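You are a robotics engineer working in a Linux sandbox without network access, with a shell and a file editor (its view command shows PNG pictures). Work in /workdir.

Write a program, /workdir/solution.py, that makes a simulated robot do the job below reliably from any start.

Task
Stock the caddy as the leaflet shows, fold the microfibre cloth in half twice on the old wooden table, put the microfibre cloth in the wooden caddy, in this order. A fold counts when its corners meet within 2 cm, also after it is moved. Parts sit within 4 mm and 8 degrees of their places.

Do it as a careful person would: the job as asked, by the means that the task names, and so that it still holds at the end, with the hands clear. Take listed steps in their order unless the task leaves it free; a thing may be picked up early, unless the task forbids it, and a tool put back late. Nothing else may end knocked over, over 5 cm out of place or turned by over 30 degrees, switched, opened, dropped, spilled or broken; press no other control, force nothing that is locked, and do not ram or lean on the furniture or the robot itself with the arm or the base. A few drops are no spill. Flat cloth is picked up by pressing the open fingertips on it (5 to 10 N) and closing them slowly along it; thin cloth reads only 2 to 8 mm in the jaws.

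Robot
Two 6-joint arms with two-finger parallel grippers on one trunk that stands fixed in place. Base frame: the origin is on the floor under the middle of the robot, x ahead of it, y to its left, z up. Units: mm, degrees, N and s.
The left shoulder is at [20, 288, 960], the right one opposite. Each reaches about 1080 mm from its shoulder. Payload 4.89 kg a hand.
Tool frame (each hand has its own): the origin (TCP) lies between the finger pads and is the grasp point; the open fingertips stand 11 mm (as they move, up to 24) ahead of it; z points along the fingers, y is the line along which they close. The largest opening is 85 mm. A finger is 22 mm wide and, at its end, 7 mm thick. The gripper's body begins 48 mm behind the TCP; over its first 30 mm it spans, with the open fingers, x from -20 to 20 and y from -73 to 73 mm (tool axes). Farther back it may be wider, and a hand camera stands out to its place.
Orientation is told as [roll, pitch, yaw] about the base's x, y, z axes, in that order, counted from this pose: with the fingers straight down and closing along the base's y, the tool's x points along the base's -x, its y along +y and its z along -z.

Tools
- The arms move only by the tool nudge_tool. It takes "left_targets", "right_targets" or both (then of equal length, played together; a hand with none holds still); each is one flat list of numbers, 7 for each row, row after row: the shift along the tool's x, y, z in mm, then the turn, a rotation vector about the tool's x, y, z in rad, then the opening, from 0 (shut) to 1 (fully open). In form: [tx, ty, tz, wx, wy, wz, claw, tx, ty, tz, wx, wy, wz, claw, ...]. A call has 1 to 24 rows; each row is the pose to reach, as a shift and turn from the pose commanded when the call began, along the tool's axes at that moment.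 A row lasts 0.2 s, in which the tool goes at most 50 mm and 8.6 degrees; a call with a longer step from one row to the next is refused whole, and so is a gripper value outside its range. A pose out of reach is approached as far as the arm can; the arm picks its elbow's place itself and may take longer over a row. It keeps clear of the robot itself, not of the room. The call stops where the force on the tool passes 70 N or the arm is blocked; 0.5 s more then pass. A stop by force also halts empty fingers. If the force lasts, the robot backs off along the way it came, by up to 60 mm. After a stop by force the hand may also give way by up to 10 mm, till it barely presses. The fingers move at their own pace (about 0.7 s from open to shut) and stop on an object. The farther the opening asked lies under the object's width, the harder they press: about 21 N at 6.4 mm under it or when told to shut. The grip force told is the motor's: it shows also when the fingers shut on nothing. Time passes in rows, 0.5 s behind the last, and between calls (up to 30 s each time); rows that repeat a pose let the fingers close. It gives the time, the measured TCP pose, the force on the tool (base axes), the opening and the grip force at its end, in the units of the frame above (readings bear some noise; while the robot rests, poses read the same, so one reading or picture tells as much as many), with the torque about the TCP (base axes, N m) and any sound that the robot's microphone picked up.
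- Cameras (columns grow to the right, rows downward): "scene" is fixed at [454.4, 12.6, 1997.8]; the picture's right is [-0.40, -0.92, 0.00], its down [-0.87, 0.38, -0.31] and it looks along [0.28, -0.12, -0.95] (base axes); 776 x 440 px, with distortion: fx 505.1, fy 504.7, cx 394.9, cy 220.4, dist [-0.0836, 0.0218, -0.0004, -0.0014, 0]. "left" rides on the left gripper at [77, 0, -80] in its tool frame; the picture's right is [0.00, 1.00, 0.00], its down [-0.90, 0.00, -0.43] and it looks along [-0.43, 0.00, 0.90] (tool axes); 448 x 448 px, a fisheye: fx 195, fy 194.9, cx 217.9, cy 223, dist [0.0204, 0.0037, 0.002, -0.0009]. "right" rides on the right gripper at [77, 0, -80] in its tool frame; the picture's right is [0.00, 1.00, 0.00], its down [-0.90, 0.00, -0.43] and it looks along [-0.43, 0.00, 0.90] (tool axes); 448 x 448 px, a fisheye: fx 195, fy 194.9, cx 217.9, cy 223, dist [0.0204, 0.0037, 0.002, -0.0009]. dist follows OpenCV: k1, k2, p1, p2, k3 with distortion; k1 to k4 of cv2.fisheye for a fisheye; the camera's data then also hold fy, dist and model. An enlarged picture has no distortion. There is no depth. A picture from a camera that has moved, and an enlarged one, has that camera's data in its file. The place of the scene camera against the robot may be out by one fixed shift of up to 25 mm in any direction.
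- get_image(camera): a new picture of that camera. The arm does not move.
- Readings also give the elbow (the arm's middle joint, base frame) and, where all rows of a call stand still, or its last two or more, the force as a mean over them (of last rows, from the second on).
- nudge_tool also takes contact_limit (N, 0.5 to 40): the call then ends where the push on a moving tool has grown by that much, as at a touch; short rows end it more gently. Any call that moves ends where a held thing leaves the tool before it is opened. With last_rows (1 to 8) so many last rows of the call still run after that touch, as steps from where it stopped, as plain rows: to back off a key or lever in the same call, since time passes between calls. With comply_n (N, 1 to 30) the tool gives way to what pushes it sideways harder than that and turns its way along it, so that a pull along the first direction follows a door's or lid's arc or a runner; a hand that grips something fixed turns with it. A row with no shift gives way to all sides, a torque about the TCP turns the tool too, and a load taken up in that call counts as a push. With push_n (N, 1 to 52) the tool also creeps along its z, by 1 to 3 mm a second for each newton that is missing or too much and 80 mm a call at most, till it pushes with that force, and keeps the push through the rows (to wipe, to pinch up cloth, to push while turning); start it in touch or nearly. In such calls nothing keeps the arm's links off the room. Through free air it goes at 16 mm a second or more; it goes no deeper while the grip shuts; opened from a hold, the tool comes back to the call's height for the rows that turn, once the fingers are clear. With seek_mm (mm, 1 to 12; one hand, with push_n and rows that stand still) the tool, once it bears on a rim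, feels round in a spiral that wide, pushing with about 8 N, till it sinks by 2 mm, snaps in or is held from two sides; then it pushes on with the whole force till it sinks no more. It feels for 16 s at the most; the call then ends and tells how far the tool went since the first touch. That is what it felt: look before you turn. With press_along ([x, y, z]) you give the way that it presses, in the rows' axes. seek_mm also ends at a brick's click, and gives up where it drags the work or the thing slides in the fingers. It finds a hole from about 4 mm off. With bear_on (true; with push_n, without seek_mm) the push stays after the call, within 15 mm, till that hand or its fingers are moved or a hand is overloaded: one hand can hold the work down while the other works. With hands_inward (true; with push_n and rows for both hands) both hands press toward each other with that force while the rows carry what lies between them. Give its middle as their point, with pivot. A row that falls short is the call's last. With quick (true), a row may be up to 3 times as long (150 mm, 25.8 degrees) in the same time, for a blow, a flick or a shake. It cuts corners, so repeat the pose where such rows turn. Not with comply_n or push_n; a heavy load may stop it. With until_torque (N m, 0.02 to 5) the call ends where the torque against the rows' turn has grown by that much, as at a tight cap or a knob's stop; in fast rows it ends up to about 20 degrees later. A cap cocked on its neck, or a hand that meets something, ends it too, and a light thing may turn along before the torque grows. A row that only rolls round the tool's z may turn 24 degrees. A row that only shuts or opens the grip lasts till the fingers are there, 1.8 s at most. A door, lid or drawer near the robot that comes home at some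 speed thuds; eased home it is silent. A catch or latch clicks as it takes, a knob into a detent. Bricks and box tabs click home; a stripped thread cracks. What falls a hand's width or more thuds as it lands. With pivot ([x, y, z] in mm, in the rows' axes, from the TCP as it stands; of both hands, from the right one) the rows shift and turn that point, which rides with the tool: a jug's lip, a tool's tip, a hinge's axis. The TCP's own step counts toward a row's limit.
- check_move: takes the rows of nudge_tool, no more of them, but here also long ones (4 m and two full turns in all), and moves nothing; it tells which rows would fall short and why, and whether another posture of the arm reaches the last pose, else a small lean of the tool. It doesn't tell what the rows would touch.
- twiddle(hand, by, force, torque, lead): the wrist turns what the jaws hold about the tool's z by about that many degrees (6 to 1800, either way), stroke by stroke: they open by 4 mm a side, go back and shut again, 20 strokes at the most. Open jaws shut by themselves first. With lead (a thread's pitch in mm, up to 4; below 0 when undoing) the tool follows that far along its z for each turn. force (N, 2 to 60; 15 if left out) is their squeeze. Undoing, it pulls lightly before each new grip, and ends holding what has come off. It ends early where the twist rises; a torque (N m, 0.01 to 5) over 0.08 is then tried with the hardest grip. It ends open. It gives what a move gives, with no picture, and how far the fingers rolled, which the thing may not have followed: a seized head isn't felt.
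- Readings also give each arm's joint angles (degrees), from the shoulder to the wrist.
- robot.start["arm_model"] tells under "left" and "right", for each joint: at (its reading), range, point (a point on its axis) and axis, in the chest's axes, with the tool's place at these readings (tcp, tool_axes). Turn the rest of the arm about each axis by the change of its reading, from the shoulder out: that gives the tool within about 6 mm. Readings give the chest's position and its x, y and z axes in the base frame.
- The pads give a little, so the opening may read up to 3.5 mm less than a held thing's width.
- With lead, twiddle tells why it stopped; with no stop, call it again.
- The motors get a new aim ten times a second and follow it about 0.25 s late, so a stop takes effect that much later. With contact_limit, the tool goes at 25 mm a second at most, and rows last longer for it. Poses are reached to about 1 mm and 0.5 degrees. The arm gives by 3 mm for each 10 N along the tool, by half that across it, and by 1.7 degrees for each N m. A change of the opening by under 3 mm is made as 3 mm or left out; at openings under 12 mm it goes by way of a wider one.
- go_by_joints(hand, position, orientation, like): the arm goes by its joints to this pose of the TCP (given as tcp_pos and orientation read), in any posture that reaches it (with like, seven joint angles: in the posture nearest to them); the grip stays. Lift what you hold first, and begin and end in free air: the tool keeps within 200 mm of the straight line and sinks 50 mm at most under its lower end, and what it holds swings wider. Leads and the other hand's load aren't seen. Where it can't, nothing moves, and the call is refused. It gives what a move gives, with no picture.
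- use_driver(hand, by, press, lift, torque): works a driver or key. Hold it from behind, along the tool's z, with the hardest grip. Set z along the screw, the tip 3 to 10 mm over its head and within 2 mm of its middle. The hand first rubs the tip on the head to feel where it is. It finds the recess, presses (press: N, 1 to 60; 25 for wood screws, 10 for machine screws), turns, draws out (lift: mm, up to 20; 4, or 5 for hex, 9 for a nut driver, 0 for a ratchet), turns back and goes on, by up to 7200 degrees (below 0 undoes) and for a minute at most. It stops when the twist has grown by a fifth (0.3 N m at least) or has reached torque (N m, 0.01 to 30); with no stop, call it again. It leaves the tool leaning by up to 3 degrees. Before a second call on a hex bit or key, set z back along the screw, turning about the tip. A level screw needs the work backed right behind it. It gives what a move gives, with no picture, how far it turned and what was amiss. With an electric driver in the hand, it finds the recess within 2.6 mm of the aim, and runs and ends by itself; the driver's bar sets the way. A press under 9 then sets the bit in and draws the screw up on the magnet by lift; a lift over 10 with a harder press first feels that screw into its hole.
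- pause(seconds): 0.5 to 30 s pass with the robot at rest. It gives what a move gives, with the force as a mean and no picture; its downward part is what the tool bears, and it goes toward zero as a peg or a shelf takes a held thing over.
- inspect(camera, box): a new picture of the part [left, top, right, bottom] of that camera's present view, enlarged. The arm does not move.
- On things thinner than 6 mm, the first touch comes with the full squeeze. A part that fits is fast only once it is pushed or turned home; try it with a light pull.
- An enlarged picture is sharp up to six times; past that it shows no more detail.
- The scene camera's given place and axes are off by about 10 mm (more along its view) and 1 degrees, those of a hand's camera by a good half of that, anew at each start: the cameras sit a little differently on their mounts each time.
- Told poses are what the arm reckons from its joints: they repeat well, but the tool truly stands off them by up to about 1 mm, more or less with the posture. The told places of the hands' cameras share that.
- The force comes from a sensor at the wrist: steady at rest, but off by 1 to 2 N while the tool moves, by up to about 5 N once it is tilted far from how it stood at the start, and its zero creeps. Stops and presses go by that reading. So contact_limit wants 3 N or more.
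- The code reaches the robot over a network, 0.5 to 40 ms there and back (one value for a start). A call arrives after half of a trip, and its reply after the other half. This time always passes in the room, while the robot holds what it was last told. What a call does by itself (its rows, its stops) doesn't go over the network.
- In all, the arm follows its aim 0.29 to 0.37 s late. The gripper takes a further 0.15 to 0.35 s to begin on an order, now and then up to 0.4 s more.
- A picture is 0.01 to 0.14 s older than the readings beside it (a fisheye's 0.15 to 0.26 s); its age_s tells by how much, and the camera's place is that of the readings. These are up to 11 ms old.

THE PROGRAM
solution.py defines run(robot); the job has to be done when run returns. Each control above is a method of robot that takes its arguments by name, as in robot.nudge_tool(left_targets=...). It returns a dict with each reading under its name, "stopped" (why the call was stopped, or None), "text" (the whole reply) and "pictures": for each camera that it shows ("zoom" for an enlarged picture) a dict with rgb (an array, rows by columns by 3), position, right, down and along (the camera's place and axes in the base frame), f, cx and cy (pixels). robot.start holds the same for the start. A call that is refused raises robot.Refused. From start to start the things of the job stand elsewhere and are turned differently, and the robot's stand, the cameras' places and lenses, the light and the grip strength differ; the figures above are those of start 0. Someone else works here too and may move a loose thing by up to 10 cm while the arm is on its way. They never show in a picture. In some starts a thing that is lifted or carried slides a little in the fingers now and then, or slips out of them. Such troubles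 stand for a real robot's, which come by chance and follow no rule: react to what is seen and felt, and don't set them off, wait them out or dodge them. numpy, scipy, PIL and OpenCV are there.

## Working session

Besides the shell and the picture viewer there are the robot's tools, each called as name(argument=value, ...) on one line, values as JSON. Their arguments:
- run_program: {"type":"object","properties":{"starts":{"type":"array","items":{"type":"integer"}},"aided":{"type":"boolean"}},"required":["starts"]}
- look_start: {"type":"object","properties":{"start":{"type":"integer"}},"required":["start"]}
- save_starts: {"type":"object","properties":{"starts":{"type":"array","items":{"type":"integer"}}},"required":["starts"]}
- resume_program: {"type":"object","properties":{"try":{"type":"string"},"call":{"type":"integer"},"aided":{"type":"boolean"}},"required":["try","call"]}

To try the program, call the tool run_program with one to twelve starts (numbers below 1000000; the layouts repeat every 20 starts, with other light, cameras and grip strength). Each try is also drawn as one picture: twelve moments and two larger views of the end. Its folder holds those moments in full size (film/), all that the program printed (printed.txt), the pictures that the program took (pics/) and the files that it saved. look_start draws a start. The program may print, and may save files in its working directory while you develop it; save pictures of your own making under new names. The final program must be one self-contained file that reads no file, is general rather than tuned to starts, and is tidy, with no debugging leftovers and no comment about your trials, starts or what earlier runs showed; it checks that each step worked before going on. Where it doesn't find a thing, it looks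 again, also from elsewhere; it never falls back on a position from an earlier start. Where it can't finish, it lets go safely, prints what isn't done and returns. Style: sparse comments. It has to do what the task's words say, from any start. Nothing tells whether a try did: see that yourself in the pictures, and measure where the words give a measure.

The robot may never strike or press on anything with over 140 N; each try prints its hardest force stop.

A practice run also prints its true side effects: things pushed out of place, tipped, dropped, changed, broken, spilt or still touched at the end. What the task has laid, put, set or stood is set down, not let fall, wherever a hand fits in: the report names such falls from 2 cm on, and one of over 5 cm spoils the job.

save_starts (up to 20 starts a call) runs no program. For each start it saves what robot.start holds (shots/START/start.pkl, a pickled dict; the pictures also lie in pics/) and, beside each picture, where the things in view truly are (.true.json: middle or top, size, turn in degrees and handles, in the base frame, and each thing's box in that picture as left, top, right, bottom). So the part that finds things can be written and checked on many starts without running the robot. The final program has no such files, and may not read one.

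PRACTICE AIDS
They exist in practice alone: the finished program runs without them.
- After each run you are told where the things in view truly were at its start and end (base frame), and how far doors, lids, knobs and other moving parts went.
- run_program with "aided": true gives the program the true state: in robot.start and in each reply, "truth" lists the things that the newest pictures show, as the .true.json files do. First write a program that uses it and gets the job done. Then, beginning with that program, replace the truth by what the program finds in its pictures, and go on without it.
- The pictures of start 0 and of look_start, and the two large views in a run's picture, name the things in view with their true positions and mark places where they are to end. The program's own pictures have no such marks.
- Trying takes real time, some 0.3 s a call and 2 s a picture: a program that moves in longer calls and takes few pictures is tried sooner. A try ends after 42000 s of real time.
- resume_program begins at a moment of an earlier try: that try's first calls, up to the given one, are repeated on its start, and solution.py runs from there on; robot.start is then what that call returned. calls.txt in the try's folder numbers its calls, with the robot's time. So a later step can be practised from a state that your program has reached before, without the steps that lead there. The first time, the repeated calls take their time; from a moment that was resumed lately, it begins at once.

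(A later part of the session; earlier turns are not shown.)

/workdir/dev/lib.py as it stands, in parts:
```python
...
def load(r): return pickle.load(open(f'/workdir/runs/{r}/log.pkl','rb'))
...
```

```bash
cd /workdir && cat > /tmp/ref.py <<'E'
import glob,re,pickle,numpy as np,sys
from scipy.spatial.transform import Rotation as Rot
def nums(s): return np.array([float(x) for x in s.replace(',',' ').split()])
rows=[]
for d in sorted(glob.glob('runs/04[38]_*')+glob.glob('runs/02[135]_*')):
    try: L=open(d+'/notes.txt').read().split('\n')
    except: continue
    loc=None
    for i,l in enumerate(L):
        m=re.match(r'\s*(\d+)\s+\d+ locate (.+?) 1 15 .*err \[(.*?)\]',l)
        if m: loc=(m.group(2),nums(m.group(3)))
        m=re.match(r'\s*(\d+)\s+\d+ reference ([\d.]+) \[(.*?)\] \[(.*?)\]',l)
        if m and loc:
            helds=[];low=[]
            for k in L[i+1:]:
                if ' plan ' in k or ' cloth ' in k or 'reference' in k: break
                h=re.match(r'\s*(\d+)\s+\d+ held ([\d.]+) \[(.*?)\] \[(.*?)\].*err \[(.*?)\]',k)
                if h: helds.append((nums(h.group(3)),nums(h.group(5))))
                h=re.match(r'\s*(\d+)\s+\d+ lower ([-\d.]+)',k)
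                if h: low.append(float(h.group(2)))
            rows.append((d[5:],loc[0],loc[1],nums(m.group(3)),nums(m.group(4)),helds,low))
print(len(rows))
import collections
by=collections.defaultdict(list)
for r in rows: by[r[1]].append(r[3])
for k,v in by.items(): print(k,len(v),np.mean(v,0).round(1),np.std(v,0).round(1))
for r in rows:
    if np.abs(r[3]).max()>2.4 or len(r[6])>1 or (r[6] and r[6][0]>8):
        print(r[0],r[1][:8].ljust(8),'loc',r[2],'ref',r[3],r[4],'held0',r[5][0][1] if r[5] else None,'last',r[5][-1][1] if r[5] else None,'low',np.round(r[6]).astype(int).tolist())
E
python /tmp/ref.py
```

```text
318
screw jar 56 [ 0.1  0.1 -0.6] [0.5 0.8 0.7]
grease tub 54 [ 0.3  0.2 -0.6] [0.5 0.8 0.6]
cleaner can 52 [ 0.1  0.3 -0.2] [0.5 0.6 0.8]
oil bottle 52 [ 0.3  0.3 -0.3] [0.4 0.7 1.2]
torch 52 [ 1.1  0.1 -0. ] [0.6 0.6 1.2]
brush 52 [ 0.2  0.1 -1.1] [0.5 0.7 1.3]
021_start100 torch    loc [ 1.   1.1 -0.2] ref [ 0.9 -0.9  0.7] [-0.7  0.7  0. ] held0 [ 0.9  0.5 -0.8] last [ 1.4  0.3 -0. ] low [23]
021_start102 brush    loc [-1.3  0.8  0.5] ref [-0.1  1.5 -1.8] [0. 0. 0.] held0 [-0.6  1.5 -0.2] last [-0.6  1.4 -0.3] low [22]
021_start103 oil bott loc [-1.4  1.3  0. ] ref [0.3 0.8 1. ] [-2.1  0.4  0.1] held0 [ 1.6 -0.   0.2] last [ 1.6 -0.   0.2] low [23]
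021_start103 torch    loc [ 1.5  0.8 -0.2] ref [1.4 0.7 0.3] [-1.2 -0.4  0. ] held0 [1.4 0.8 0.1] last [ 1.2  0.1 -0.1] low [24]
021_start108 grease t loc [ 0.7 -0.6  0. ] ref [-0.1 -1.3 -0.9] [-0.1 -0.2  0. ] held0 [ 0.1  0.3 -0.3] last [-0.1  0.1  0. ] low [22]
021_start108 oil bott loc [ 0.8 -0.5  0. ] ref [ 1.1 -0.8 -3.3] [-2.2  0.   1.1] held0 [-0.1  0.5  0.5] last [0.5 0.7 0.1] low [22]
021_start115 oil bott loc [-0.1 -1.7  0. ] ref [0.1 1.  1.4] [-1.6  0.4  0. ] held0 [-0.  -0.9 -0.2] last [-0.  -0.9 -0.2] low [22]
021_start117 oil bott loc [2.5 0.3 0. ] ref [0.9 0.6 1. ] [-2.4  0.1  0.1] held0 [ 1.8  0.3 -0.4] last [1.8 0.2 0.5] low [22]
021_start117 brush    loc [0.5 0.2 0.5] ref [-0.1  0.2 -2.6] [-0.  0. -0.] held0 [ 0.7 -0.4  0.1] last [ 0.2 -1.1 -0.4] low [0]
021_start118 torch    loc [ 0.1  0.2 -0.2] ref [0.1 0.2 0.4] [-0.  0.  0.] held0 [ 0.4  0.6 -0.4] last [1.1 1.  0.4] low [24]
023_start204 brush    loc [-1.3 -0.7  0.5] ref [-0.5  0.3  1.1] [-1.3  0.6  0. ] held0 [ 3.3 -1.1 -7.3] last [ 0.9 -1.1 -4.5] low [18]
023_start207 brush    loc [-0.2  0.7  0.5] ref [ 0.9  0.7 -2.9] [ 0.9 -0.2  0. ] held0 [ 0.9  0.3 -3.1] last [ 0.2 -0.2 -2. ] low [-2]
023_start209 grease t loc [ 1.2 -0.8  0. ] ref [-0.3 -1.2  0.2] [-0.5 -0.4  0. ] held0 [-0.3 -0.8 -0.3] last [ 0.4 -0.5  0. ] low [23]
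023_start210 grease t loc [ 1.5 -0.2  0. ] ref [ 1.1 -0.4 -1.3] [ 0.1 -0.   0. ] held0 [ 1.9 -0.7  0.2] last [ 2.  -0.6  0. ] low [8]
023_start211 oil bott loc [ 0.9 -2.2  0. ] ref [ 0.6 -0.7 -0.9] [-1.3 -0.1  0. ] held0 [1.5 1.1 0.5] last [1.6 0.5 0.1] low [22]
023_start214 brush    loc [ 0.8 -0.7  0.5] ref [-0.2 -0.7 -0.3] [-0.4 -0.2  0. ] held0 [ 0.1  0.3 -0.8] last [ 0.9 -1.3  0.2] low [22]
023_start219 torch    loc [ 2.3  0.5 -0.2] ref [ 1.7  0.1 -1.2] [-1.4 -0.5  0.3] held0 [ 2.   0.8 -0.7] last [ 2.   0.8 -0.7] low [24]
025_start244 screw ja loc [-0.6  2.1  0.5] ref [-0.2  1.8 -0.3] [0. 0. 0.] held0 [-0.9  1.3  0. ] last [-1.2  1.4  0.2] low [22]
025_start244 oil bott loc [-0.7  3.6  0. ] ref [ 0.5  1.1 -0.4] [-1.2  0.5  0. ] held0 [1.1 1.7 0.5] last [1.1 1.7 0.5] low [14]
025_start244 brush    loc [-1.1  3.1  0.5] ref [ 0.   1.5 -0.2] [-0.6  0.4  0. ] held0 [ 1.3  1.4 -0.1] last [ 0.5  0.9 -1.2] low [21]
025_start245 brush    loc [0.9 2.2 0.5] ref [ 0.7  1.2 -2.8] [ 0.4 -0.   0. ] held0 None last None low []
025_start248 screw ja loc [ 0.5 -1.2  0.5] ref [ 0.2 -1.3 -0.7] [-0.  0.  0.] held0 [ 0.7 -0.1  0.1] last [0.8 0.1 0.4] low [22]
025_start248 grease t loc [-0.1 -0.7  0. ] ref [-0.1 -1.4 -0.9] [-0.8 -0.1  0. ] held0 [-0.7 -0.   0.5] last [-0.6  0.3  0.2] low [23]
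025_start250 grease t loc [0.7 0.1 0. ] ref [ 0.4 -0.1 -1. ] [ 0. -0.  0.] held0 [ 1.3  0.4 -0. ] last [ 0.8  0.3 -0.4] low [22]
025_start250 cleaner  loc [0.9 1.  0. ] ref [ 0.8 -0.3 -1.2] [-0.3 -0.2  0.1] held0 [ 1.4  1.  -0.4] last [ 0.6  1.8 -0.4] low [22]
043_start380 brush    loc [1.3 1.3 0.5] ref [ 1.1  0.7 -1.7] [-0.5  0.4  0. ] held0 [ 2.2  0.7 -0.1] last [ 1.7 -1.3  0. ] low [22]
043_start381 cleaner  loc [0.8 0.7 0. ] ref [ 0.3 -0.4 -0.8] [-0.5 -0.   0.1] held0 [ 0.1  1.4 -0.1] last [-0.3  1.3  0. ] low [22]
043_start382 oil bott loc [-1.8  1.   0. ] ref [ 0.3 -0.4  0.6] [-0.9  0.2  0. ] held0 [-2.   1.6 -0.3] last [ 1.1  0.8 -0.6] low [21]
043_start384 grease t loc [-2.4  0.3  0. ] ref [ 0.9  1.  -1.4] [-0. -0.  0.] held0 [-1.8  0.8 -0.2] last [-1.7  1.3  0.1] low [22]
043_start384 oil bott loc [-1.3  0.5  0. ] ref [ 1.3  0.9 -1.5] [-1.4  0.1  0. ] held0 [-0.3  0.3  0. ] last [-0.3  0.2  0.2] low [22]
043_start385 brush    loc [ 1.2 -0.5  0.5] ref [ 0.2  0.2 -2.7] [-0. -0.  0.] held0 [ 1.  -0.8 -0.5] last [ 0.8 -0.9 -0.1] low [0]
043_start387 grease t loc [-2.   0.3  0. ] ref [ 1.5 -1.2 -1.4] [-0. -0.  0.] held0 [-0.7 -1.1 -0.1] last [-1.1 -1.   0.5] low [23]
043_start387 cleaner  loc [-1.7  0.2  0. ] ref [ 0.9  0.3 -0.9] [-0.4 -1.2  0. ] held0 [-0.2 -1.3 -0.5] last [-0.2 -0.9 -0.7] low [22]
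043_start387 oil bott loc [1.1 1.6 0. ] ref [ 0.6  1.2 -3.3] [-2.3  0.   1.1] held0 [ 2.1  0.3 -0.5] last [ 1.5  0.2 -0.3] low [0]
043_start387 brush    loc [0.9 0.9 0.5] ref [ 0.7  0.7 -2.7] [-0.  0.  0.] held0 [ 1.   0.6 -0.1] last [ 0.9 -1.5 -0.7] low [0]
043_start388 oil bott loc [ 0.3 -0.9  0. ] ref [ 0.4 -0.4 -1.2] [-2.3 -0.1  1.1] held0 [-0.7 -1.3 -1. ] last [-0.1 -0.1 -4.2] low [18]
043_start388 brush    loc [ 0.2 -1.1  0.5] ref [-0.1 -0.6 -1.4] [ 0. -0.  0.] held0 [-0.3 -0.5 -0.3] last [ 0.2  0.2 -8.7] low [13]
043_start389 brush    loc [-0.7 -1.6  0.5] ref [ 0.1 -0.8 -1.3] [-0.2 -0.3  0. ] held0 [-1.5 -0.7 -0.1] last [ 0.  0. -0.] low [22]
043_start394 torch    loc [ 1.   0.4 -0.2] ref [ 1.7 -0.9 -2.8] [-1.3  0.9  0.6] held0 [ 0.3  0.6 -0.4] last [-0.5  1.1 -0.5] low [0]
048_start361 screw ja loc [-0.2 -0.2  0.5] ref [-1.7  0.8  0.6] [ 0.  -0.1  0. ] held0 [-1.   0.4 -0.4] last [-0.5 -0.7 -0.6] low [22]
048_start361 brush    loc [0.4 1.1 0.5] ref [-1.6  0.4  3. ] [-1.6  0.4  0. ] held0 [ 0.6  0.4 -0.1] last [ 1.  -0.9 -0.7] low [-1]
048_start365 brush    loc [1.8 1.3 0.5] ref [ 1.  -0.6  0.4] [-0.8  0.3  0. ] held0 [1.6 1.1 0. ] last [ 0.8 -1.9 -1.5] low [21]
048_start367 grease t loc [ 0.4 -0.9  0. ] ref [ 1.4  0.5 -1.4] [0. 0. 0.] held0 [ 0.1 -0.5  0.1] last [ 0.2 -0.  -0.1] low [23]
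048_start374 screw ja loc [ 1.6 -0.2  0.5] ref [ 0.3  1.  -1.3] [-0.   0.1  0. ] held0 [ 0.5 -0.1  0.2] last [ 0.2  0.2 -0.2] low [22]
048_start374 torch    loc [ 4.9  2.9 -0.2] ref [ 2.8 -0.9 -4. ] [-1.7  0.6  0.8] held0 [ 2.8  4.9 -0.2] last [-0.2  3.3  0.6] low [23, 22, 23, 24, 24, 25, 25, 25, 24, 25, 24, 24, 25]
048_start374 brush    loc [1.2 1.5 0.5] ref [-0.3 -0.9 -0.2] [-1.1 -0.3  0. ] held0 [ 2.4  0.7 -0.3] last [ 1.9 -0.4  0.2] low [23]
048_start387 grease t loc [-1.1  0.2  0. ] ref [ 0.7 -1.  -0.7] [ 0.2 -0.4  0. ] held0 [-0.3 -0.5  0.2] last [ 0.  -0.6  0.5] low [22]
048_start387 oil bott loc [0.5 1.5 0. ] ref [ 0.8  0.9 -2.6] [-2.3 -0.   1.1] held0 [ 1.4 -0.  -0.3] last [ 1.5 -0.3 -0.2] low [0]
048_start389 brush    loc [ 0.1 -0.9  0.5] ref [ 0.7 -0.9 -2.7] [-0. -0.  0.] held0 [ 0.3 -0.2  0.5] last [ 0.4 -0.8  0.2] low [0]
048_start393 brush    loc [ 1.  -1.   0.5] ref [-0.  -0.8  2.2] [-1.8 -0.4  0. ] held0 [ 0.5 -0.3  0.2] last [ 1.9 -1.7 -0.9] low [22]
```

```bash
cd /workdir && cat > /tmp/ref2.py <<'E'
import glob,re,numpy as np
def nums(s): return np.array([float(x) for x in s.replace(',',' ').split()])
n=0;ys=[]
for d in sorted(glob.glob('runs/04[38]_*')+glob.glob('runs/02[135]_*')):
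    try: L=open(d+'/notes.txt').read().split('\n')
    except: continue
    kind=None
    for l in L:
        m=re.match(r'\s*(\d+)\s+\d+ locate (.+?) 1 15 ',l)
        if m: kind=m.group(2)
        h=re.match(r'\s*(\d+)\s+\d+ held ([\d.]+) \[(.*?)\] \[(.*?)\].*err \[(.*?)\] (\d+)',l)
        if h:
            n+=1; c=nums(h.group(3)); ys.append(c[1])
            if abs(c[1])>1.9 and float(h.group(2))>0.35: print(d[5:],kind,l[:150])
print(n,np.std(ys))
E
python /tmp/ref2.py
```

```text
021_start102 brush 124   275 held 0.80 [ 0.4 -2.3 -0.4] [-0.1  0.4  0. ] [ 700.4 -169.6  853.7] tilt 0.20 err [-0.6  1.4 -0.3] 1
021_start115 oil bottle  78   179 held 0.72 [-0.3 -2.2 -0.1] [-0.1 -0.   0. ] [ 710.  -170.9  850.8] tilt 0.20 err [-0.  -0.9 -0.2] 0
025_start247 grease tub  88   208 held 0.63 [-1.1  2.6  1.3] [ 1.7 -0.8 -1.7] [ 693.  -132.2  800.4] tilt 88.50 err [-0.  -1.2  1.4] 89
025_start248 brush 173   380 held 0.69 [-1.8 -4.5 -0.8] [0.7 3.1 1.2] [ 696.6 -158.2  824.4] tilt 52.80 err [ 0.6 -0.2  0.4] 55
025_start248 brush 177   390 held 0.52 [ 1.5 -4.   0.1] [-0.1  2.8  0. ] [676.9 -50.4 824.2] tilt 38.00 err [0.9 0.6 0.2] 40
025_start248 brush 181   400 held 0.51 [-8.5 -2.   8.4] [-0.4  1.6 -0.6] [710.   22.9 840.3] tilt 7.80 err [  0.   -0.1 -10.7] 10
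043_start394 brush 125   287 held 0.76 [ 0.4 -2.3 -0.9] [ 0.3 -0.2 -0. ] [ 754.  -148.6  853.5] tilt 0.20 err [ 1.  -0.6  0.5] 0
043_start394 brush 128   292 held 0.80 [ 0.3 -2.5 -0.7] [ 0.2 -0.2 -0. ] [ 796.3 -104.   853.4] tilt 0.40 err [ 0.3 -1.   0.4] 0
048_start374 torch 115   252 held 0.73 [-1.3 -4.1 22.2] [ 5.4  2.  -2.2] [ 919.8 -190.1  838.8] tilt 5.20 err [ 2.8  4.9 -0.2] 6
048_start374 torch 118   257 held 0.79 [-1.1 -3.8  1.1] [ 0.6  1.9 -0.2] [ 871.5 -175.2  858.1] tilt 0.30 err [ 2.5  4.8 -0.9] 3
048_start374 torch 132   304 held 0.69 [ 6.8  2.  -4.9] [-4.3 -1.3  2. ] [ 873.4 -176.3  857.6] tilt 4.00 err [ 4.4  2.7 -1.4] 5
048_start374 torch 146   352 held 0.73 [ 6.6  2.  -4.5] [-4.4 -0.9  2.8] [ 872.7 -171.7  859.2] tilt 4.00 err [ 4.7  3.3 -0.8] 5
048_start374 brush 230   620 held 0.71 [4.2 2.4 1.2] [-3.8  0.1 -0.1] [ 758.4 -148.9  853.4] tilt 2.00 err [ 2.4 -0.9 -0.6] 2
048_start374 brush 233   624 held 0.78 [1.1 2.4 0.9] [-0.7  0.2  0. ] [ 798.9 -103.4  854.2] tilt 0.20 err [ 1.9 -0.4  0.2] 1
048_start391 brush 134   285 held 0.82 [ 0.5  2.  -0.5] [-0. -0.  0.] [705.7 -63.6 853.9] tilt 0.00 err [ 0.7 -1.6 -1.1] 0
719 0.6623982160919225
```

```bash
cd /workdir && cat > /tmp/o.py <<'E'
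import pickle,sys,numpy as np
for d in sys.argv[1:]:
    log=pickle.load(open('runs/'+d+'/log.pkl','rb'))
    print(d,type(log),len(log))
    for i,e in enumerate(log[-34:]):
        try:
            r=e[2] if isinstance(e,(list,tuple)) else e
            if 'right_tcp_pos' in r: print(len(log)-34+i, e[0] if isinstance(e,(list,tuple)) else '', r['right_tcp_pos'], r['right_orientation'], r['right_gripper_width'], r['left_tcp_pos'], r['left_gripper_width'], r['right_contact_force'])
        except Exception as x: print(type(e),x, e.keys() if hasattr(e,'keys') else [type(k) for k in e]); break
E
python /tmp/o.py 048_start390 048_start392; cat dev/spy.py | head -60
```

```text
048_start390 <class 'tuple'> 2
048_start392 <class 'tuple'> 2

# ---- development only ----
import pickle, time, traceback
np.set_printoptions(precision=1, suppress=True, linewidth=200)
LOG=[]; TT={}; TAG=['']; OUT=[]; CLOCK=[0]; NCALL=[0]
def say(*a):
    OUT.append(f'{NCALL[0]:3d} {CLOCK[0]:5.0f} '+' '.join(f'{x:.2f}' if isinstance(x,(float,np.floating)) else str(x) for x in a))
def true_of(kind):
    return ([t for (n,top),t in TT.items() if not top and n.endswith(kind.name)]+[None])[0]
def corners():
    t=TT.get(('microfibre cloth',False))
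    if not t: return ''
    c=np.array(t['own_corners']); c=c[np.argsort(c[:,2])]; D=np.linalg.norm((c[:,None]-c[None])[...,:2],axis=2)
    return ' '.join('%d,%d,%d'%tuple(q) for q in c)+' max%d'%D.max()
SPY=[]
def note(*a,thing=None,caddy=None,cloth=None,hang=False):
    a=list(a)
    if hang and SPY and 'truth' in SPY[0].start:
        for cam in ('right','left','scene'):
            t=[t for t in SPY[0].r.get_image(camera=cam)['truth'] if 'cloth' in t['name']]; NCALL[0]+=1
            if t: c=np.array(t[0]['own_corners'])[[2,3,0,1]]; a+=['L4',c[3],'|',' '.join('%d,%d,%d'%tuple(q) for q in (c-c[3])[:3])]; break
    if cloth is not None: a+=['\n        seen',' '.join('%d,%d'%tuple(q[:2].round()) for q in cloth.corners),'\n        true',corners()]
    if thing is not None:
        t=true_of(thing.kind); a+=[thing.middle,'tilt',round(float(np.degrees(np.arccos(np.clip(thing.axis[2],-1,1)))),1)]
        if t: a+=['err',thing.middle-t['centre'],t['tilt']]
    if caddy is not None:
        t=TT.get(('wooden caddy',False)); a+=[caddy]
        if t: a+=['err',caddy[:3]-[*t['centre'][:2],t['yaw']+90]]
    if LOG: LOG[-1].setdefault('notes',[]).append(list(map(str,a[:3]))); LOG[-1]['tag']=LOG[-1]['tag'] or ' '.join(map(str,a[:2]))
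    say(*a)
class Spy:
    def __init__(s, robot):
        SPY[:]=[s]; s.r=robot; s.start=robot.start; s.Refused=robot.Refused; s.last=dict(robot.start); s.note(robot.start)
    def note(s, r):
        CLOCK[0]=r.get('clock',CLOCK[0])
        for t in r.get('truth') or []:
            k=t['name'],'top' in t; old=TT.get(k); TT[k]=t
            if old and 'cloth' not in t['name'] and 'centre' in t and old['centre'][2]<812 and t['centre'][2]<812 and np.linalg.norm(np.subtract(old['centre'],t['centre']))>4: say('   TRUTH moved',t['name'],old['centre'],t['centre'],t.get('tilt'))
        if 'clock' in r and 'right_tcp_pos' in r: s.last=r
        if r.get('stopped') and 'as much as was asked' not in r['stopped']: say('   STOP', r['stopped'][:110], r.get('right_tcp_pos'))
        for k in r:
            if 'heard' in k or 'reach' in k: say('   ', k, r[k])
    def __getattr__(s, name):
        def call(**kw):
            r=getattr(s.r,name)(**kw); NCALL[0]+=1; s.note(r)
            if name in('get_image','inspect'):
                L=s.last; o=L['right_orientation']
                LOG.append(dict(tag=TAG[0],t=L['clock'],n=NCALL[0],pic=next(iter(r['pictures'].values())),p=np.array(L['right_tcp_pos']),R=tool(o[2],o[1],o[0]),w=L['right_gripper_width'],truth=r.get('truth'),left=(L['left_tcp_pos'],L['left_orientation'])))
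            return r
        return call
def dump(**kw):
    TT.update(kw); pickle.dump((LOG,TT),open('log.pkl','wb')); open('notes.txt','w').write('\n'.join(OUT)+'\n')
```

```bash
cd /workdir && cat > /tmp/o.py <<'E'
import pickle,sys,numpy as np
from scipy.spatial.transform import Rotation as Rot
np.set_printoptions(precision=2,suppress=True)
for d in sys.argv[1:]:
    log,TT=pickle.load(open('runs/'+d+'/log.pkl','rb'))
    print(d,len(log))
    for e in log[-16:]:
        t=[t for t in e['truth'] or [] if 'cloth' in t['name']]
        s=''
        if t:
            c=np.array(t[0]['own_corners'])[[2,3,0,1]]; s=str(c[3])+' | '+' '.join('%d,%d,%d'%tuple(q) for q in (c-c[3])[:3])
        print(e['n'],e['tag'][:12].ljust(12),e['p'].round(),'z',e['R'][:,2],'w',e['w'],s)
E
python /tmp/o.py 048_start390 048_start392 048_start389
```

```text
048_start390 67
127 held 0.86176 [721. -70. 865.] z [-0. -0. -1.] w 22.0 [561. -20. 753.] | 319,44,1 270,363,0 -51,320,1
133 caddy 0.9575 [ 711. -175. 1010.] z [ 0.32  0.12 -0.94] w 85.2 [561. -20. 753.] | 319,44,1 270,363,0 -51,320,1
135 caddy 0.7476 [ 736. -181. 1011.] z [ 0.03  0.34 -0.94] w 85.2 [561. -20. 753.] | 319,44,1 270,363,0 -51,320,1
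137 caddy 0.6602 [ 695.  134. 1088.] z [ 0.08  0.07 -0.99] w 85.2 [561. -20. 753.] | 319,44,1 270,363,0 -51,320,1
142 in place 85  [573. 138. 778.] z [-0.  0. -1.] w 42.4 [561. -20. 753.] | 319,44,1 270,363,0 -51,320,1
154 caddy 0.6631 [ 691.  158. 1089.] z [ 0.1   0.1  -0.99] w 85.2 [493. 112. 759.] | 319,0,1 310,-5,-6 -10,-1,-6
159 in place 81  [645. 126. 783.] z [ 0.  0. -1.] w 51.2 [493. 112. 759.] | 319,0,1 310,-5,-6 -10,-1,-6
164 ends [48.5 3 [539. 115. 975.] z [-0. -0. -1.] w 8.8 [525. 111. 821.] | 29,-13,-12 23,-12,-11 17,2,-14
177 caddy 0.6085 [ 633.  175. 1084.] z [-0.  0. -1.] w 85.2 [484.  99. 771.] | -1,4,-18 -6,9,-13 -9,3,-8
182 in place 53  [623. 124. 788.] z [-0.2  -0.   -0.98] w 64.4 [484.  99. 771.] | -1,4,-18 -6,9,-13 -9,3,-8
188 ends [33.5 3 [538. 124. 976.] z [-0. -0. -1.] w 12.0 [518.  97. 853.] | 26,8,-22 17,9,-19 11,5,-20
191 caddy 0.8183 [ 404. -176.  972.] z [ 0.37 -0.01 -0.93] w 12.0 [ 396. -201.  848.] | 26,7,-19 18,8,-16 12,5,-19
194 caddy 0.8005 [ 453. -180.  829.] z [ 0.38 -0.01 -0.93] w 12.0 [ 407. -205.  721.] | 21,5,-21 15,8,-18 8,5,-19
196 caddy 0.8547 [ 524. -185.  820.] z [ 0.38 -0.02 -0.93] w 12.0 [ 440. -211.  776.] | -3,7,-23 1,9,-15 -3,3,-12
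199 caddy 0.8840 [ 620. -191.  797.] z [ 0.38 -0.01 -0.93] w 12.0 [ 527. -216.  777.] | -15,13,-18 -4,11,-12 -9,4,-8
206 caddy 0.9072 [ 670. -139. 1084.] z [-0. -0. -1.] w 85.2 [ 519. -215.  777.] | -16,13,-18 -5,11,-12 -10,4,-8
048_start392 68
131 caddy 0.9599 [ 714. -171. 1012.] z [ 0.32  0.12 -0.94] w 85.2 [541.  27. 753.] | 313,76,1 231,389,0 -83,313,1
133 caddy 0.7241 [ 737. -177. 1011.] z [ 0.03  0.34 -0.94] w 85.2 [541.  27. 753.] | 313,76,1 231,389,0 -83,313,1
135 caddy 0.6787 [ 699.  132. 1090.] z [ 0.08  0.07 -0.99] w 85.2 [541.  27. 753.] | 313,76,1 231,389,0 -83,313,1
137 caddy 0.7358 [ 691.  179. 1089.] z [ 0.12  0.12 -0.98] w 84.8 [541.  27. 753.] | 313,76,1 231,389,0 -83,313,1
142 in place 86  [536. 186. 779.] z [-0.  0. -1.] w 43.2 [541.  27. 753.] | 313,76,1 231,389,0 -83,313,1
154 caddy 0.6835 [ 693.  158. 1090.] z [ 0.1   0.1  -0.99] w 85.2 [494. 112. 759.] | 319,0,1 311,-4,-6 -9,1,-6
159 in place 85  [645. 128. 783.] z [-0.  0. -1.] w 51.2 [494. 112. 759.] | 319,0,1 311,-4,-6 -9,1,-6
164 ends [40.5 3 [539. 115. 975.] z [-0. -0. -1.] w 8.4 [502. 102. 824.] | 48,1,-21 42,0,-19 6,5,-15
177 caddy 0.6121 [ 635.  175. 1085.] z [ 0.  0. -1.] w 85.2 [481.  99. 771.] | -4,5,-18 -7,7,-13 -10,2,-8
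182 in place 62  [617. 122. 787.] z [-0.21 -0.   -0.98] w 64.0 [481.  99. 771.] | -4,5,-18 -7,7,-13 -10,2,-8
187 ends [34.5 3 [538. 123. 975.] z [ 0. -0. -1.] w 10.8 [508.  97. 854.] | 22,8,-21 16,8,-19 11,5,-18
190 caddy 0.8427 [ 408. -196.  974.] z [ 0.37  0.01 -0.93] w 10.8 [ 398. -221.  850.] | 24,5,-16 18,6,-14 13,4,-16
193 caddy 0.7681 [ 458. -196.  828.] z [ 0.38  0.01 -0.93] w 10.8 [ 408. -224.  724.] | 20,6,-20 13,8,-17 8,4,-17
195 caddy 0.8579 [ 526. -196.  820.] z [ 0.38  0.01 -0.93] w 10.4 [ 448. -226.  775.] | 6,4,-22 3,5,-16 -2,2,-14
198 caddy 0.9584 [ 624. -197.  797.] z [ 0.37  0.01 -0.93] w 10.4 [ 534. -227.  777.] | 0,5,-18 -4,8,-13 -9,2,-9
205 caddy 0.9005 [ 671. -146. 1084.] z [-0. -0. -1.] w 84.8 [ 526. -225.  776.] | -3,5,-17 -7,7,-12 -12,2,-8
048_start389 71
133 held 0.76638 [702. -82. 865.] z [ 0.    0.01 -1.  ] w 22.1 [473.  52. 753.] | 319,-51,1 364,270,0 45,321,1
139 caddy 0.9684 [ 694. -184. 1010.] z [ 0.32  0.12 -0.94] w 85.3 [473.  52. 753.] | 319,-51,1 364,270,0 45,321,1
141 caddy 0.7240 [ 720. -190. 1010.] z [ 0.03  0.35 -0.94] w 85.3 [473.  52. 753.] | 319,-51,1 364,270,0 45,321,1
143 caddy 0.6606 [ 692.  127. 1086.] z [ 0.05  0.04 -1.  ] w 85.3 [473.  52. 753.] | 319,-51,1 364,270,0 45,321,1
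148 in place 90  [531. 200. 779.] z [ 0. -0. -1.] w 42.0 [473.  52. 753.] | 319,-51,1 364,270,0 45,321,1
160 caddy 0.7013 [ 692.  159. 1089.] z [ 0.11  0.1  -0.99] w 85.3 [493. 111. 759.] | 320,0,1 312,-5,-6 -9,-3,-6
165 in place 85  [645. 125. 783.] z [ 0.   -0.01 -1.  ] w 51.2 [493. 111. 759.] | 320,0,1 312,-5,-6 -9,-3,-6
170 ends [40.  3 [538. 115. 974.] z [ 0.  0. -1.] w 8.4 [512. 102. 822.] | 39,2,-16 33,0,-15 8,1,-14
183 caddy 0.6179 [ 633.  177. 1084.] z [-0. -0. -1.] w 84.8 [480. 103. 771.] | 2,1,-18 -2,1,-13 -9,0,-8
188 in place 54  [619. 123. 787.] z [-0.21  0.   -0.98] w 64.0 [480. 103. 771.] | 2,1,-18 -2,1,-13 -9,0,-8
193 ends [35.5 3 [538. 124. 975.] z [ 0.  0. -1.] w 11.5 [512.  99. 853.] | 21,4,-18 15,1,-16 9,3,-20
196 caddy 0.7861 [ 413. -208.  975.] z [ 0.13  0.   -0.99] w 11.5 [ 395. -233.  851.] | 25,3,-17 18,1,-14 11,3,-19
199 caddy 0.8455 [ 462. -208.  830.] z [ 0.14  0.   -0.99] w 11.5 [ 408. -234.  722.] | 23,4,-20 14,2,-17 7,4,-21
201 caddy 0.8792 [ 517. -209.  822.] z [ 0.14  0.   -0.99] w 11.5 [ 430. -237.  770.] | 5,2,-18 4,0,-12 -4,1,-13
204 caddy 0.9632 [ 613. -210.  798.] z [ 0.14  0.01 -0.99] w 11.5 [ 513. -237.  776.] | 3,3,-17 0,2,-12 -10,1,-8
211 caddy 0.8293 [ 655. -158. 1084.] z [ 0.  0. -1.] w 85.3 [ 502. -235.  776.] | 2,3,-17 -1,2,-12 -11,1,-9
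```

```bash
cd /workdir && for d in runs/04[3-8]_* runs/03[78]_* runs/02[137]_*; do [ -f $d/notes.txt ] && awk -v d=$d '/left the tool/{f=1; s=$0; next} f&&/pinch|ends|laid|hang/{print d, substr(s,1,60), "=>", substr($0,1,120); c++; if(c>=3){f=0;c=0}}' $d/notes.txt; done | head -60; ls runs/048_start390/pics | tail -30 | grep png
```

```text
runs/043_start384  38   103    STOP stopped in row 11 (right hand): the held t => 176   398 pinch (8.0, 15.7, 777.4) (8.4, 16.1, 777.0)
runs/043_start384  38   103    STOP stopped in row 11 (right hand): the held t => 193   435 pinch (8.7, 31.5, 780.1) (8.7, 31.8, 780.6)
runs/043_start384  38   103    STOP stopped in row 11 (right hand): the held t => 198   440 ends [42. 37.] -4 L4 [512. 103. 826.] | 30,1,-19 23,-4,-17 12,-3,-18
runs/043_start385 187   421    STOP stopped in row 1 (right hand): the held th => 188   425 pinch (12.5, 26.9, 782.0) (12.0, 26.5, 781.8)
runs/043_start385 187   421    STOP stopped in row 1 (right hand): the held th => 193   429 ends [31.5 26.5] -4 L4 [510.  95. 845.] | 35,-3,-11 23,8,-13 12,4,-16
runs/043_start385 187   421    STOP stopped in row 1 (right hand): the held th => 204   441 laid 0.00 L4 [ 558. -224.  776.] | 5,0,-17 -5,13,-13 -9,4,-9
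runs/048_start361 186   390    STOP stopped in row 10 (left hand): the held th => 187   395 pinch (12.9, 43.0, 782.2) (11.2, 42.9, 781.5)
runs/048_start361 186   390    STOP stopped in row 10 (left hand): the held th => 192   399 ends [41. 33.] L4 [564. 147. 854.] | 33,-3,-20 23,1,-18 7,5,-20
runs/048_start361 186   390    STOP stopped in row 10 (left hand): the held th => 203   412 laid 0 L4 [ 578. -117.  777.] | 3,-7,-18 -2,-2,-13 -9,2,-8
runs/048_start390 183   393    STOP stopped in row 10 (left hand): the held th => 184   398 pinch (14.0, 27.1, 782.1) (13.2, 21.6, 781.8)
runs/048_start390 183   393    STOP stopped in row 10 (left hand): the held th => 189   403 ends [33.5 36. ] L4 [519.  97. 853.] | 26,8,-22 18,9,-19 12,5,-20
runs/048_start390 183   393    STOP stopped in row 10 (left hand): the held th => 200   415 laid -22.00 L4 [ 527. -216.  777.] | -15,13,-18 -4,11,-12 -9,4,-8
runs/037_start320 137   318    STOP stopped in row 16 (left hand): the held th => 138   323 pinch (12.4, 34.9, 780.3) (13.2, 33.2, 780.3)
runs/037_start320 137   318    STOP stopped in row 16 (left hand): the held th => 152   347 TRIAL G 0 4 [12, 13] [780, 780] hang [58 18 30] | -40,30 -8,10 -22,10 > -46,37 -9,12 -23,13 D [-6  7]
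runs/037_start326 137   314    STOP stopped in row 13 (right hand): the held t => 138   318 pinch (17.7, 23.2, 782.4) (13.2, 23.8, 781.3)
runs/037_start326 137   314    STOP stopped in row 13 (right hand): the held t => 152   344 TRIAL G 6 4 [18, 13] [782, 781] hang [51 20 27] | -35,19 -12,-3 -20,3 > -38,20 -14,-3 -23,4 D [-3  1]
runs/037_start329  77   184    STOP stopped in row 12 (left hand): the held th =>  78   188 pinch (11.6, 36.7, 781.0) (12.3, 28.9, 780.9)
runs/037_start329  77   184    STOP stopped in row 12 (left hand): the held th =>  92   212 TRIAL G 9 1 [12, 12] [781, 781] hang [40 14 18] | -15,15 -4,11 -11,6 > -26,22 -6,11 -13,7 D [-11   7]
runs/037_start329  77   184    STOP stopped in row 12 (left hand): the held th =>  98   233 pinch (12.3, 27.1, 781.0) (11.2, 36.5, 781.2)
runs/037_start329 119   276    STOP stopped in row 1 (right hand): the held th => 120   279 pinch (11.6, 37.4, 781.5) (12.3, 35.8, 780.5)
runs/037_start329 119   276    STOP stopped in row 1 (right hand): the held th => 134   303 TRIAL G 9 3 [12, 12] [782, 780] hang [62 28 28] | -39,29 -13,14 -16,8 > -49,32 -19,15 -22,12 D [-10   3]
runs/037_start329 119   276    STOP stopped in row 1 (right hand): the held th => 140   321 pinch (11.6, 36.2, 781.8) (12.7, 28.5, 780.4)
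runs/037_start331 138   327    STOP stopped in row 1 (right hand): the held th => 139   332 pinch (14.8, 29.4, 779.5) (16.6, 26.9, 779.3)
runs/037_start331 138   327    STOP stopped in row 1 (right hand): the held th => 153   355 TRIAL K 11 4 [15, 17] [780, 779] hang [26 21 21] | -8,-3 -8,1 -12,4 > -11,-4 -11,3 -13,5 D [-3 -1]
runs/038_start240  77   180    STOP stopped in row 12 (left hand): the held th =>  78   185 pinch (14.9, 21.7, 781.6) (12.4, 28.1, 781.7)
runs/038_start240  77   180    STOP stopped in row 12 (left hand): the held th =>  92   209 TRIAL P 0 1 [15, 12] [782, 782] hang [17 12 18] | 2,-9 -2,-2 -10,3 > 2,-14 0,-7 -12,3 D [ 0 -5]
runs/038_start240  77   180    STOP stopped in row 12 (left hand): the held th =>  98   226 pinch (16.5, 28.0, 782.1) (13.2, 26.2, 781.4)
runs/038_start240 118   266    STOP stopped in row 14 (right hand): the held t => 119   270 pinch (14.9, 28.6, 782.2) (12.4, 28.3, 781.6)
runs/038_start240 118   266    STOP stopped in row 14 (right hand): the held t => 133   295 TRIAL P 0 3 [15, 12] [782, 782] hang [16 11 19] | 1,-15 0,-7 -12,4 > 5,-18 2,-11 -10,3 D [ 4 -3]
runs/038_start246 117   266    STOP stopped in row 13 (left hand): the held th => 118   269 pinch (12.3, 27.9, 782.0) (12.7, 25.6, 781.3)
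runs/038_start246 117   266    STOP stopped in row 13 (left hand): the held th => 132   293 TRIAL P 6 3 [12, 13] [782, 781] hang [14 10 17] | 2,-2 0,1 -11,1 > 3,-4 2,-1 -11,1 D [ 1 -2]
runs/038_start248  58   142    STOP stopped in row 1 (right hand): the held th =>  59   146 pinch (16.8, 19.7, 781.8) (13.2, 21.1, 781.4)
runs/038_start248  58   142    STOP stopped in row 1 (right hand): the held th =>  73   171 TRIAL P 8 0 [17, 13] [782, 781] hang [15 15 16] | 2,5 -4,6 -9,-2 > 1,4 -3,6 -11,1 D [-1 -1]
runs/038_start248  58   142    STOP stopped in row 1 (right hand): the held th =>  79   190 pinch (17.5, 18.1, 782.1) (13.2, 20.7, 782.1)
runs/038_start248 100   230    STOP stopped in row 1 (left hand): the held thi => 101   234 pinch (16.5, 16.5, 781.6) (13.2, 21.1, 781.8)
runs/038_start248 100   230    STOP stopped in row 1 (left hand): the held thi => 115   260 TRIAL P 8 2 [16, 13] [782, 782] hang [16 14 19] | 0,1 -3,4 -12,0 > 0,-2 -2,1 -13,0 D [ 0 -3]
runs/038_start248 100   230    STOP stopped in row 1 (left hand): the held thi => 121   278 pinch (14.8, 21.0, 782.1) (14.5, 15.7, 781.6)
runs/021_start112 166   374    STOP stopped in row 11 (left hand): the held th => 167   378 pinch (13.1, 16.9, 785.1) (12.8, 19.6, 785.7)
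runs/027_start301 140   268    STOP stopped in row 1 (right hand): the held th => 156   298 TRIAL A 3 1 [17, 14] [782, 782] drawn [12 14 14 16] hang [25 20 22] | -4,-17 -6,-5 -12,2 > -8,-13 -6,-3 -12,5 
runs/027_start301 140   268    STOP stopped in row 1 (right hand): the held th => 177   339 TRIAL B 4 1 [17, 14] [783, 782] drawn [35 34 35 38] hang [27 19 20] | -8,-13 -6,-3 -12,5 > -10,-9 -8,-1 -13,7 
183_right.png
189_right.png
195_zoom.png
196_right.png
202_right.png
209_right.png
214_right.png
221_zoom.png
222_right.png
224_right.png
227_right.png
229_right.png
232_right.png
233_right.png
240_right.png
```

```bash
cd /workdir && ls runs/048_start390/pics | grep png | tail -22; cat dev/sh.py; cat dev/e21.py; cat dev/scene.py | sed -n '75,125p'
```

```text
149_zoom.png
152_right.png
153_zoom.png
159_right.png
162_right.png
164_right.png
170_right.png
183_right.png
189_right.png
195_zoom.png
196_right.png
202_right.png
209_right.png
214_right.png
221_zoom.png
222_right.png
224_right.png
227_right.png
229_right.png
232_right.png
233_right.png
240_right.png
"""python dev/sh.py RUN cols width n1 n2 ... -> pics/m.png"""
import cv2,numpy as np,glob,sys
run,cols,w=sys.argv[1],int(sys.argv[2]),int(sys.argv[3]); ims=[]
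for n in sys.argv[4:]:
    for f in glob.glob(f'/workdir/runs/{run}/pics/{int(n):03d}_*.png')[:1]:
        im=cv2.resize(cv2.imread(f),(w,w),interpolation=cv2.INTER_AREA); cv2.putText(im,f.split('/')[-1][:-4],(4,18),0,.6,(0,255,255),2); ims.append(im)
while len(ims)%cols: ims.append(ims[0]*0)
cv2.imwrite('/workdir/pics/m.png',np.vstack([np.hstack(ims[i:i+cols]) for i in range(0,len(ims),cols)]))
FIX={(698,-45):[-4.08388,-0.79284,2.36871,0.00561,0.0107,-0.00543],(679,-143):[-3.59924,0.38773,-3.81933,0.00412,-0.00929,0.0006],
     (749,-130):[-0.21859,-0.79685,-9.83552,0.00034,-0.01302,-0.00183],(748,-130):[-0.94055,1.48638,1.23281,0.00066,-0.00063,0.00189]}
def run(robot):
    try:
        f,body,_,_=setup(robot); f.grips=OFF_CORNER; body.claw={h:0 for h in HANDS}
        body.fix=np.array(min(FIX.items(),key=lambda kv:apart(kv[0],f.bench.caddy.top))[1])
        a,b=body.pos('left'),body.pos('right'); f.near=(a+b)/2-[60,0,0]
        trace(body,'pinched'); f.let_go()
        for op in (0.75,0.75):
            cloth,_=f.find(); trace(body,'lies',False)
            p,yaw=f.take(cloth,PACK._replace(opening=op)); trace(body,'op%.2f'%op)
            x,y=f.bench.edge,p[1]
            f.carry([(p[0]-60,y,945,yaw),(x-24,y,945,0)],20); trace(body,'hang')
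            f.carry([(x-24,y,850,0),(x+31,y,805,0),(x+71,y,797,0),(x+178,y,792,0)],16); f.near-=[60,0,0]
            f.let_go()
        trace(body,'lies',False)
    except Exception: print(traceback.format_exc()[-600:])
    dump()
    rating = gaussian_filter1d(total / (count + 20), 2)
    return float(xs[rating.argmax()]), rating.max()


def find_cloth(view, near, things):
    """The cloth's outline, and the share of it that is in plain view."""
    steps = np.arange(-330, 331)
    G = grid(near[0] + steps, near[1] + steps, [TABLE + 8])[:, :, 0]
    blue = view.flat(view.tone[..., 2] - view.tone[..., 0], G)
    seen = cv2.resize(view.sees(G[::4, ::4], things).astype('u1'), blue.shape, interpolation=cv2.INTER_NEAREST)
    sure = (view.flat(view.tint('blue'), G) > 0.7) & (seen > 0)
    if sure.sum() < 3000:
        return None, 0.0
    mask = view.flat(cv2.dilate(view.tint('blue'), np.ones((5, 5))), G) > 0.8
    mask &= blue > 0.3 * np.median(blue[sure]) - 0.3
    mask = cv2.morphologyEx(mask.astype('u1') * seen, cv2.MORPH_OPEN, np.ones((5, 5), 'u1'))
    contours = [c[:, 0] for c in cv2.findContours(mask, cv2.RETR_EXTERNAL, cv2.CHAIN_APPROX_NONE)[0]
                if cv2.contourArea(c) > 3000]
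    if not contours:
        return None, 0.0
    j, i = max(contours, key=lambda c: cv2.contourArea(c) * np.exp(-np.linalg.norm(c.mean(0) - 330) / 150)).T
    return G[i, j], cv2.erode(seen, np.ones((9, 9), 'u1'), borderValue=0)[i, j].mean()


def layer_ends(view, patch):
    """Where the layers of a hanging cloth end along a patch's second axis (0.5 mm cells), first and last layer."""
    red, _, blue = cv2.split(cv2.GaussianBlur(view.flat(view.tone, patch), (0, 0), 1))
    tint = (blue - red) / (blue + red + 1)
    mask = cv2.morphologyEx((tint > np.median(tint[:, :20]) + 0.07).astype('u1'), cv2.MORPH_OPEN, np.ones((5, 5)))
    ends = np.where(mask.any(1), mask.argmax(1) / 2, 99)
    level = np.flatnonzero((maximum_filter(ends, 7) + maximum_filter(-ends, 7) < 3) & (ends < ends.min() + 18))
    return ends[level[[0, -1]]] if ends.min() > 3 and len(level) and 30 < np.ptp(level) < 160 else None


class Patch:
    """A four-cornered piece of cloth. corners: near left, near right, far right, far left."""

    def __init__(self, outline):
        points = outline[:, :2].astype('f4')
        yaw = (cv2.minAreaRect(points)[2] + 45) % 90 - 45
        ways = np.array([[-1, 1, 0], [-1, -1, 0], [1, -1, 0], [1, 1, 0]]) @ turn(yaw).T
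        reach = outline @ ways.T
        self.corners = nl, nr, fr, fl = np.array([outline[r > r.max() - 2.5].mean(0) for r in reach.T])
        self.outline, self.middle = outline, self.corners.mean(0)
        self.yaw = heading(fr + fl - nr - nl)
        self.frame = turn(self.yaw)
        self.sides = np.linalg.norm(self.corners - np.roll(self.corners, -1, 0), axis=1)
        self.size = np.array([self.sides[1::2].mean(), self.sides[::2].mean()])
        self.area = cv2.contourArea(points)
```

```bash
cd /workdir && python dev/sh.py 048_start390 4 400 214 221 222 224 227 229 232 240
```

```text
(no output)
```

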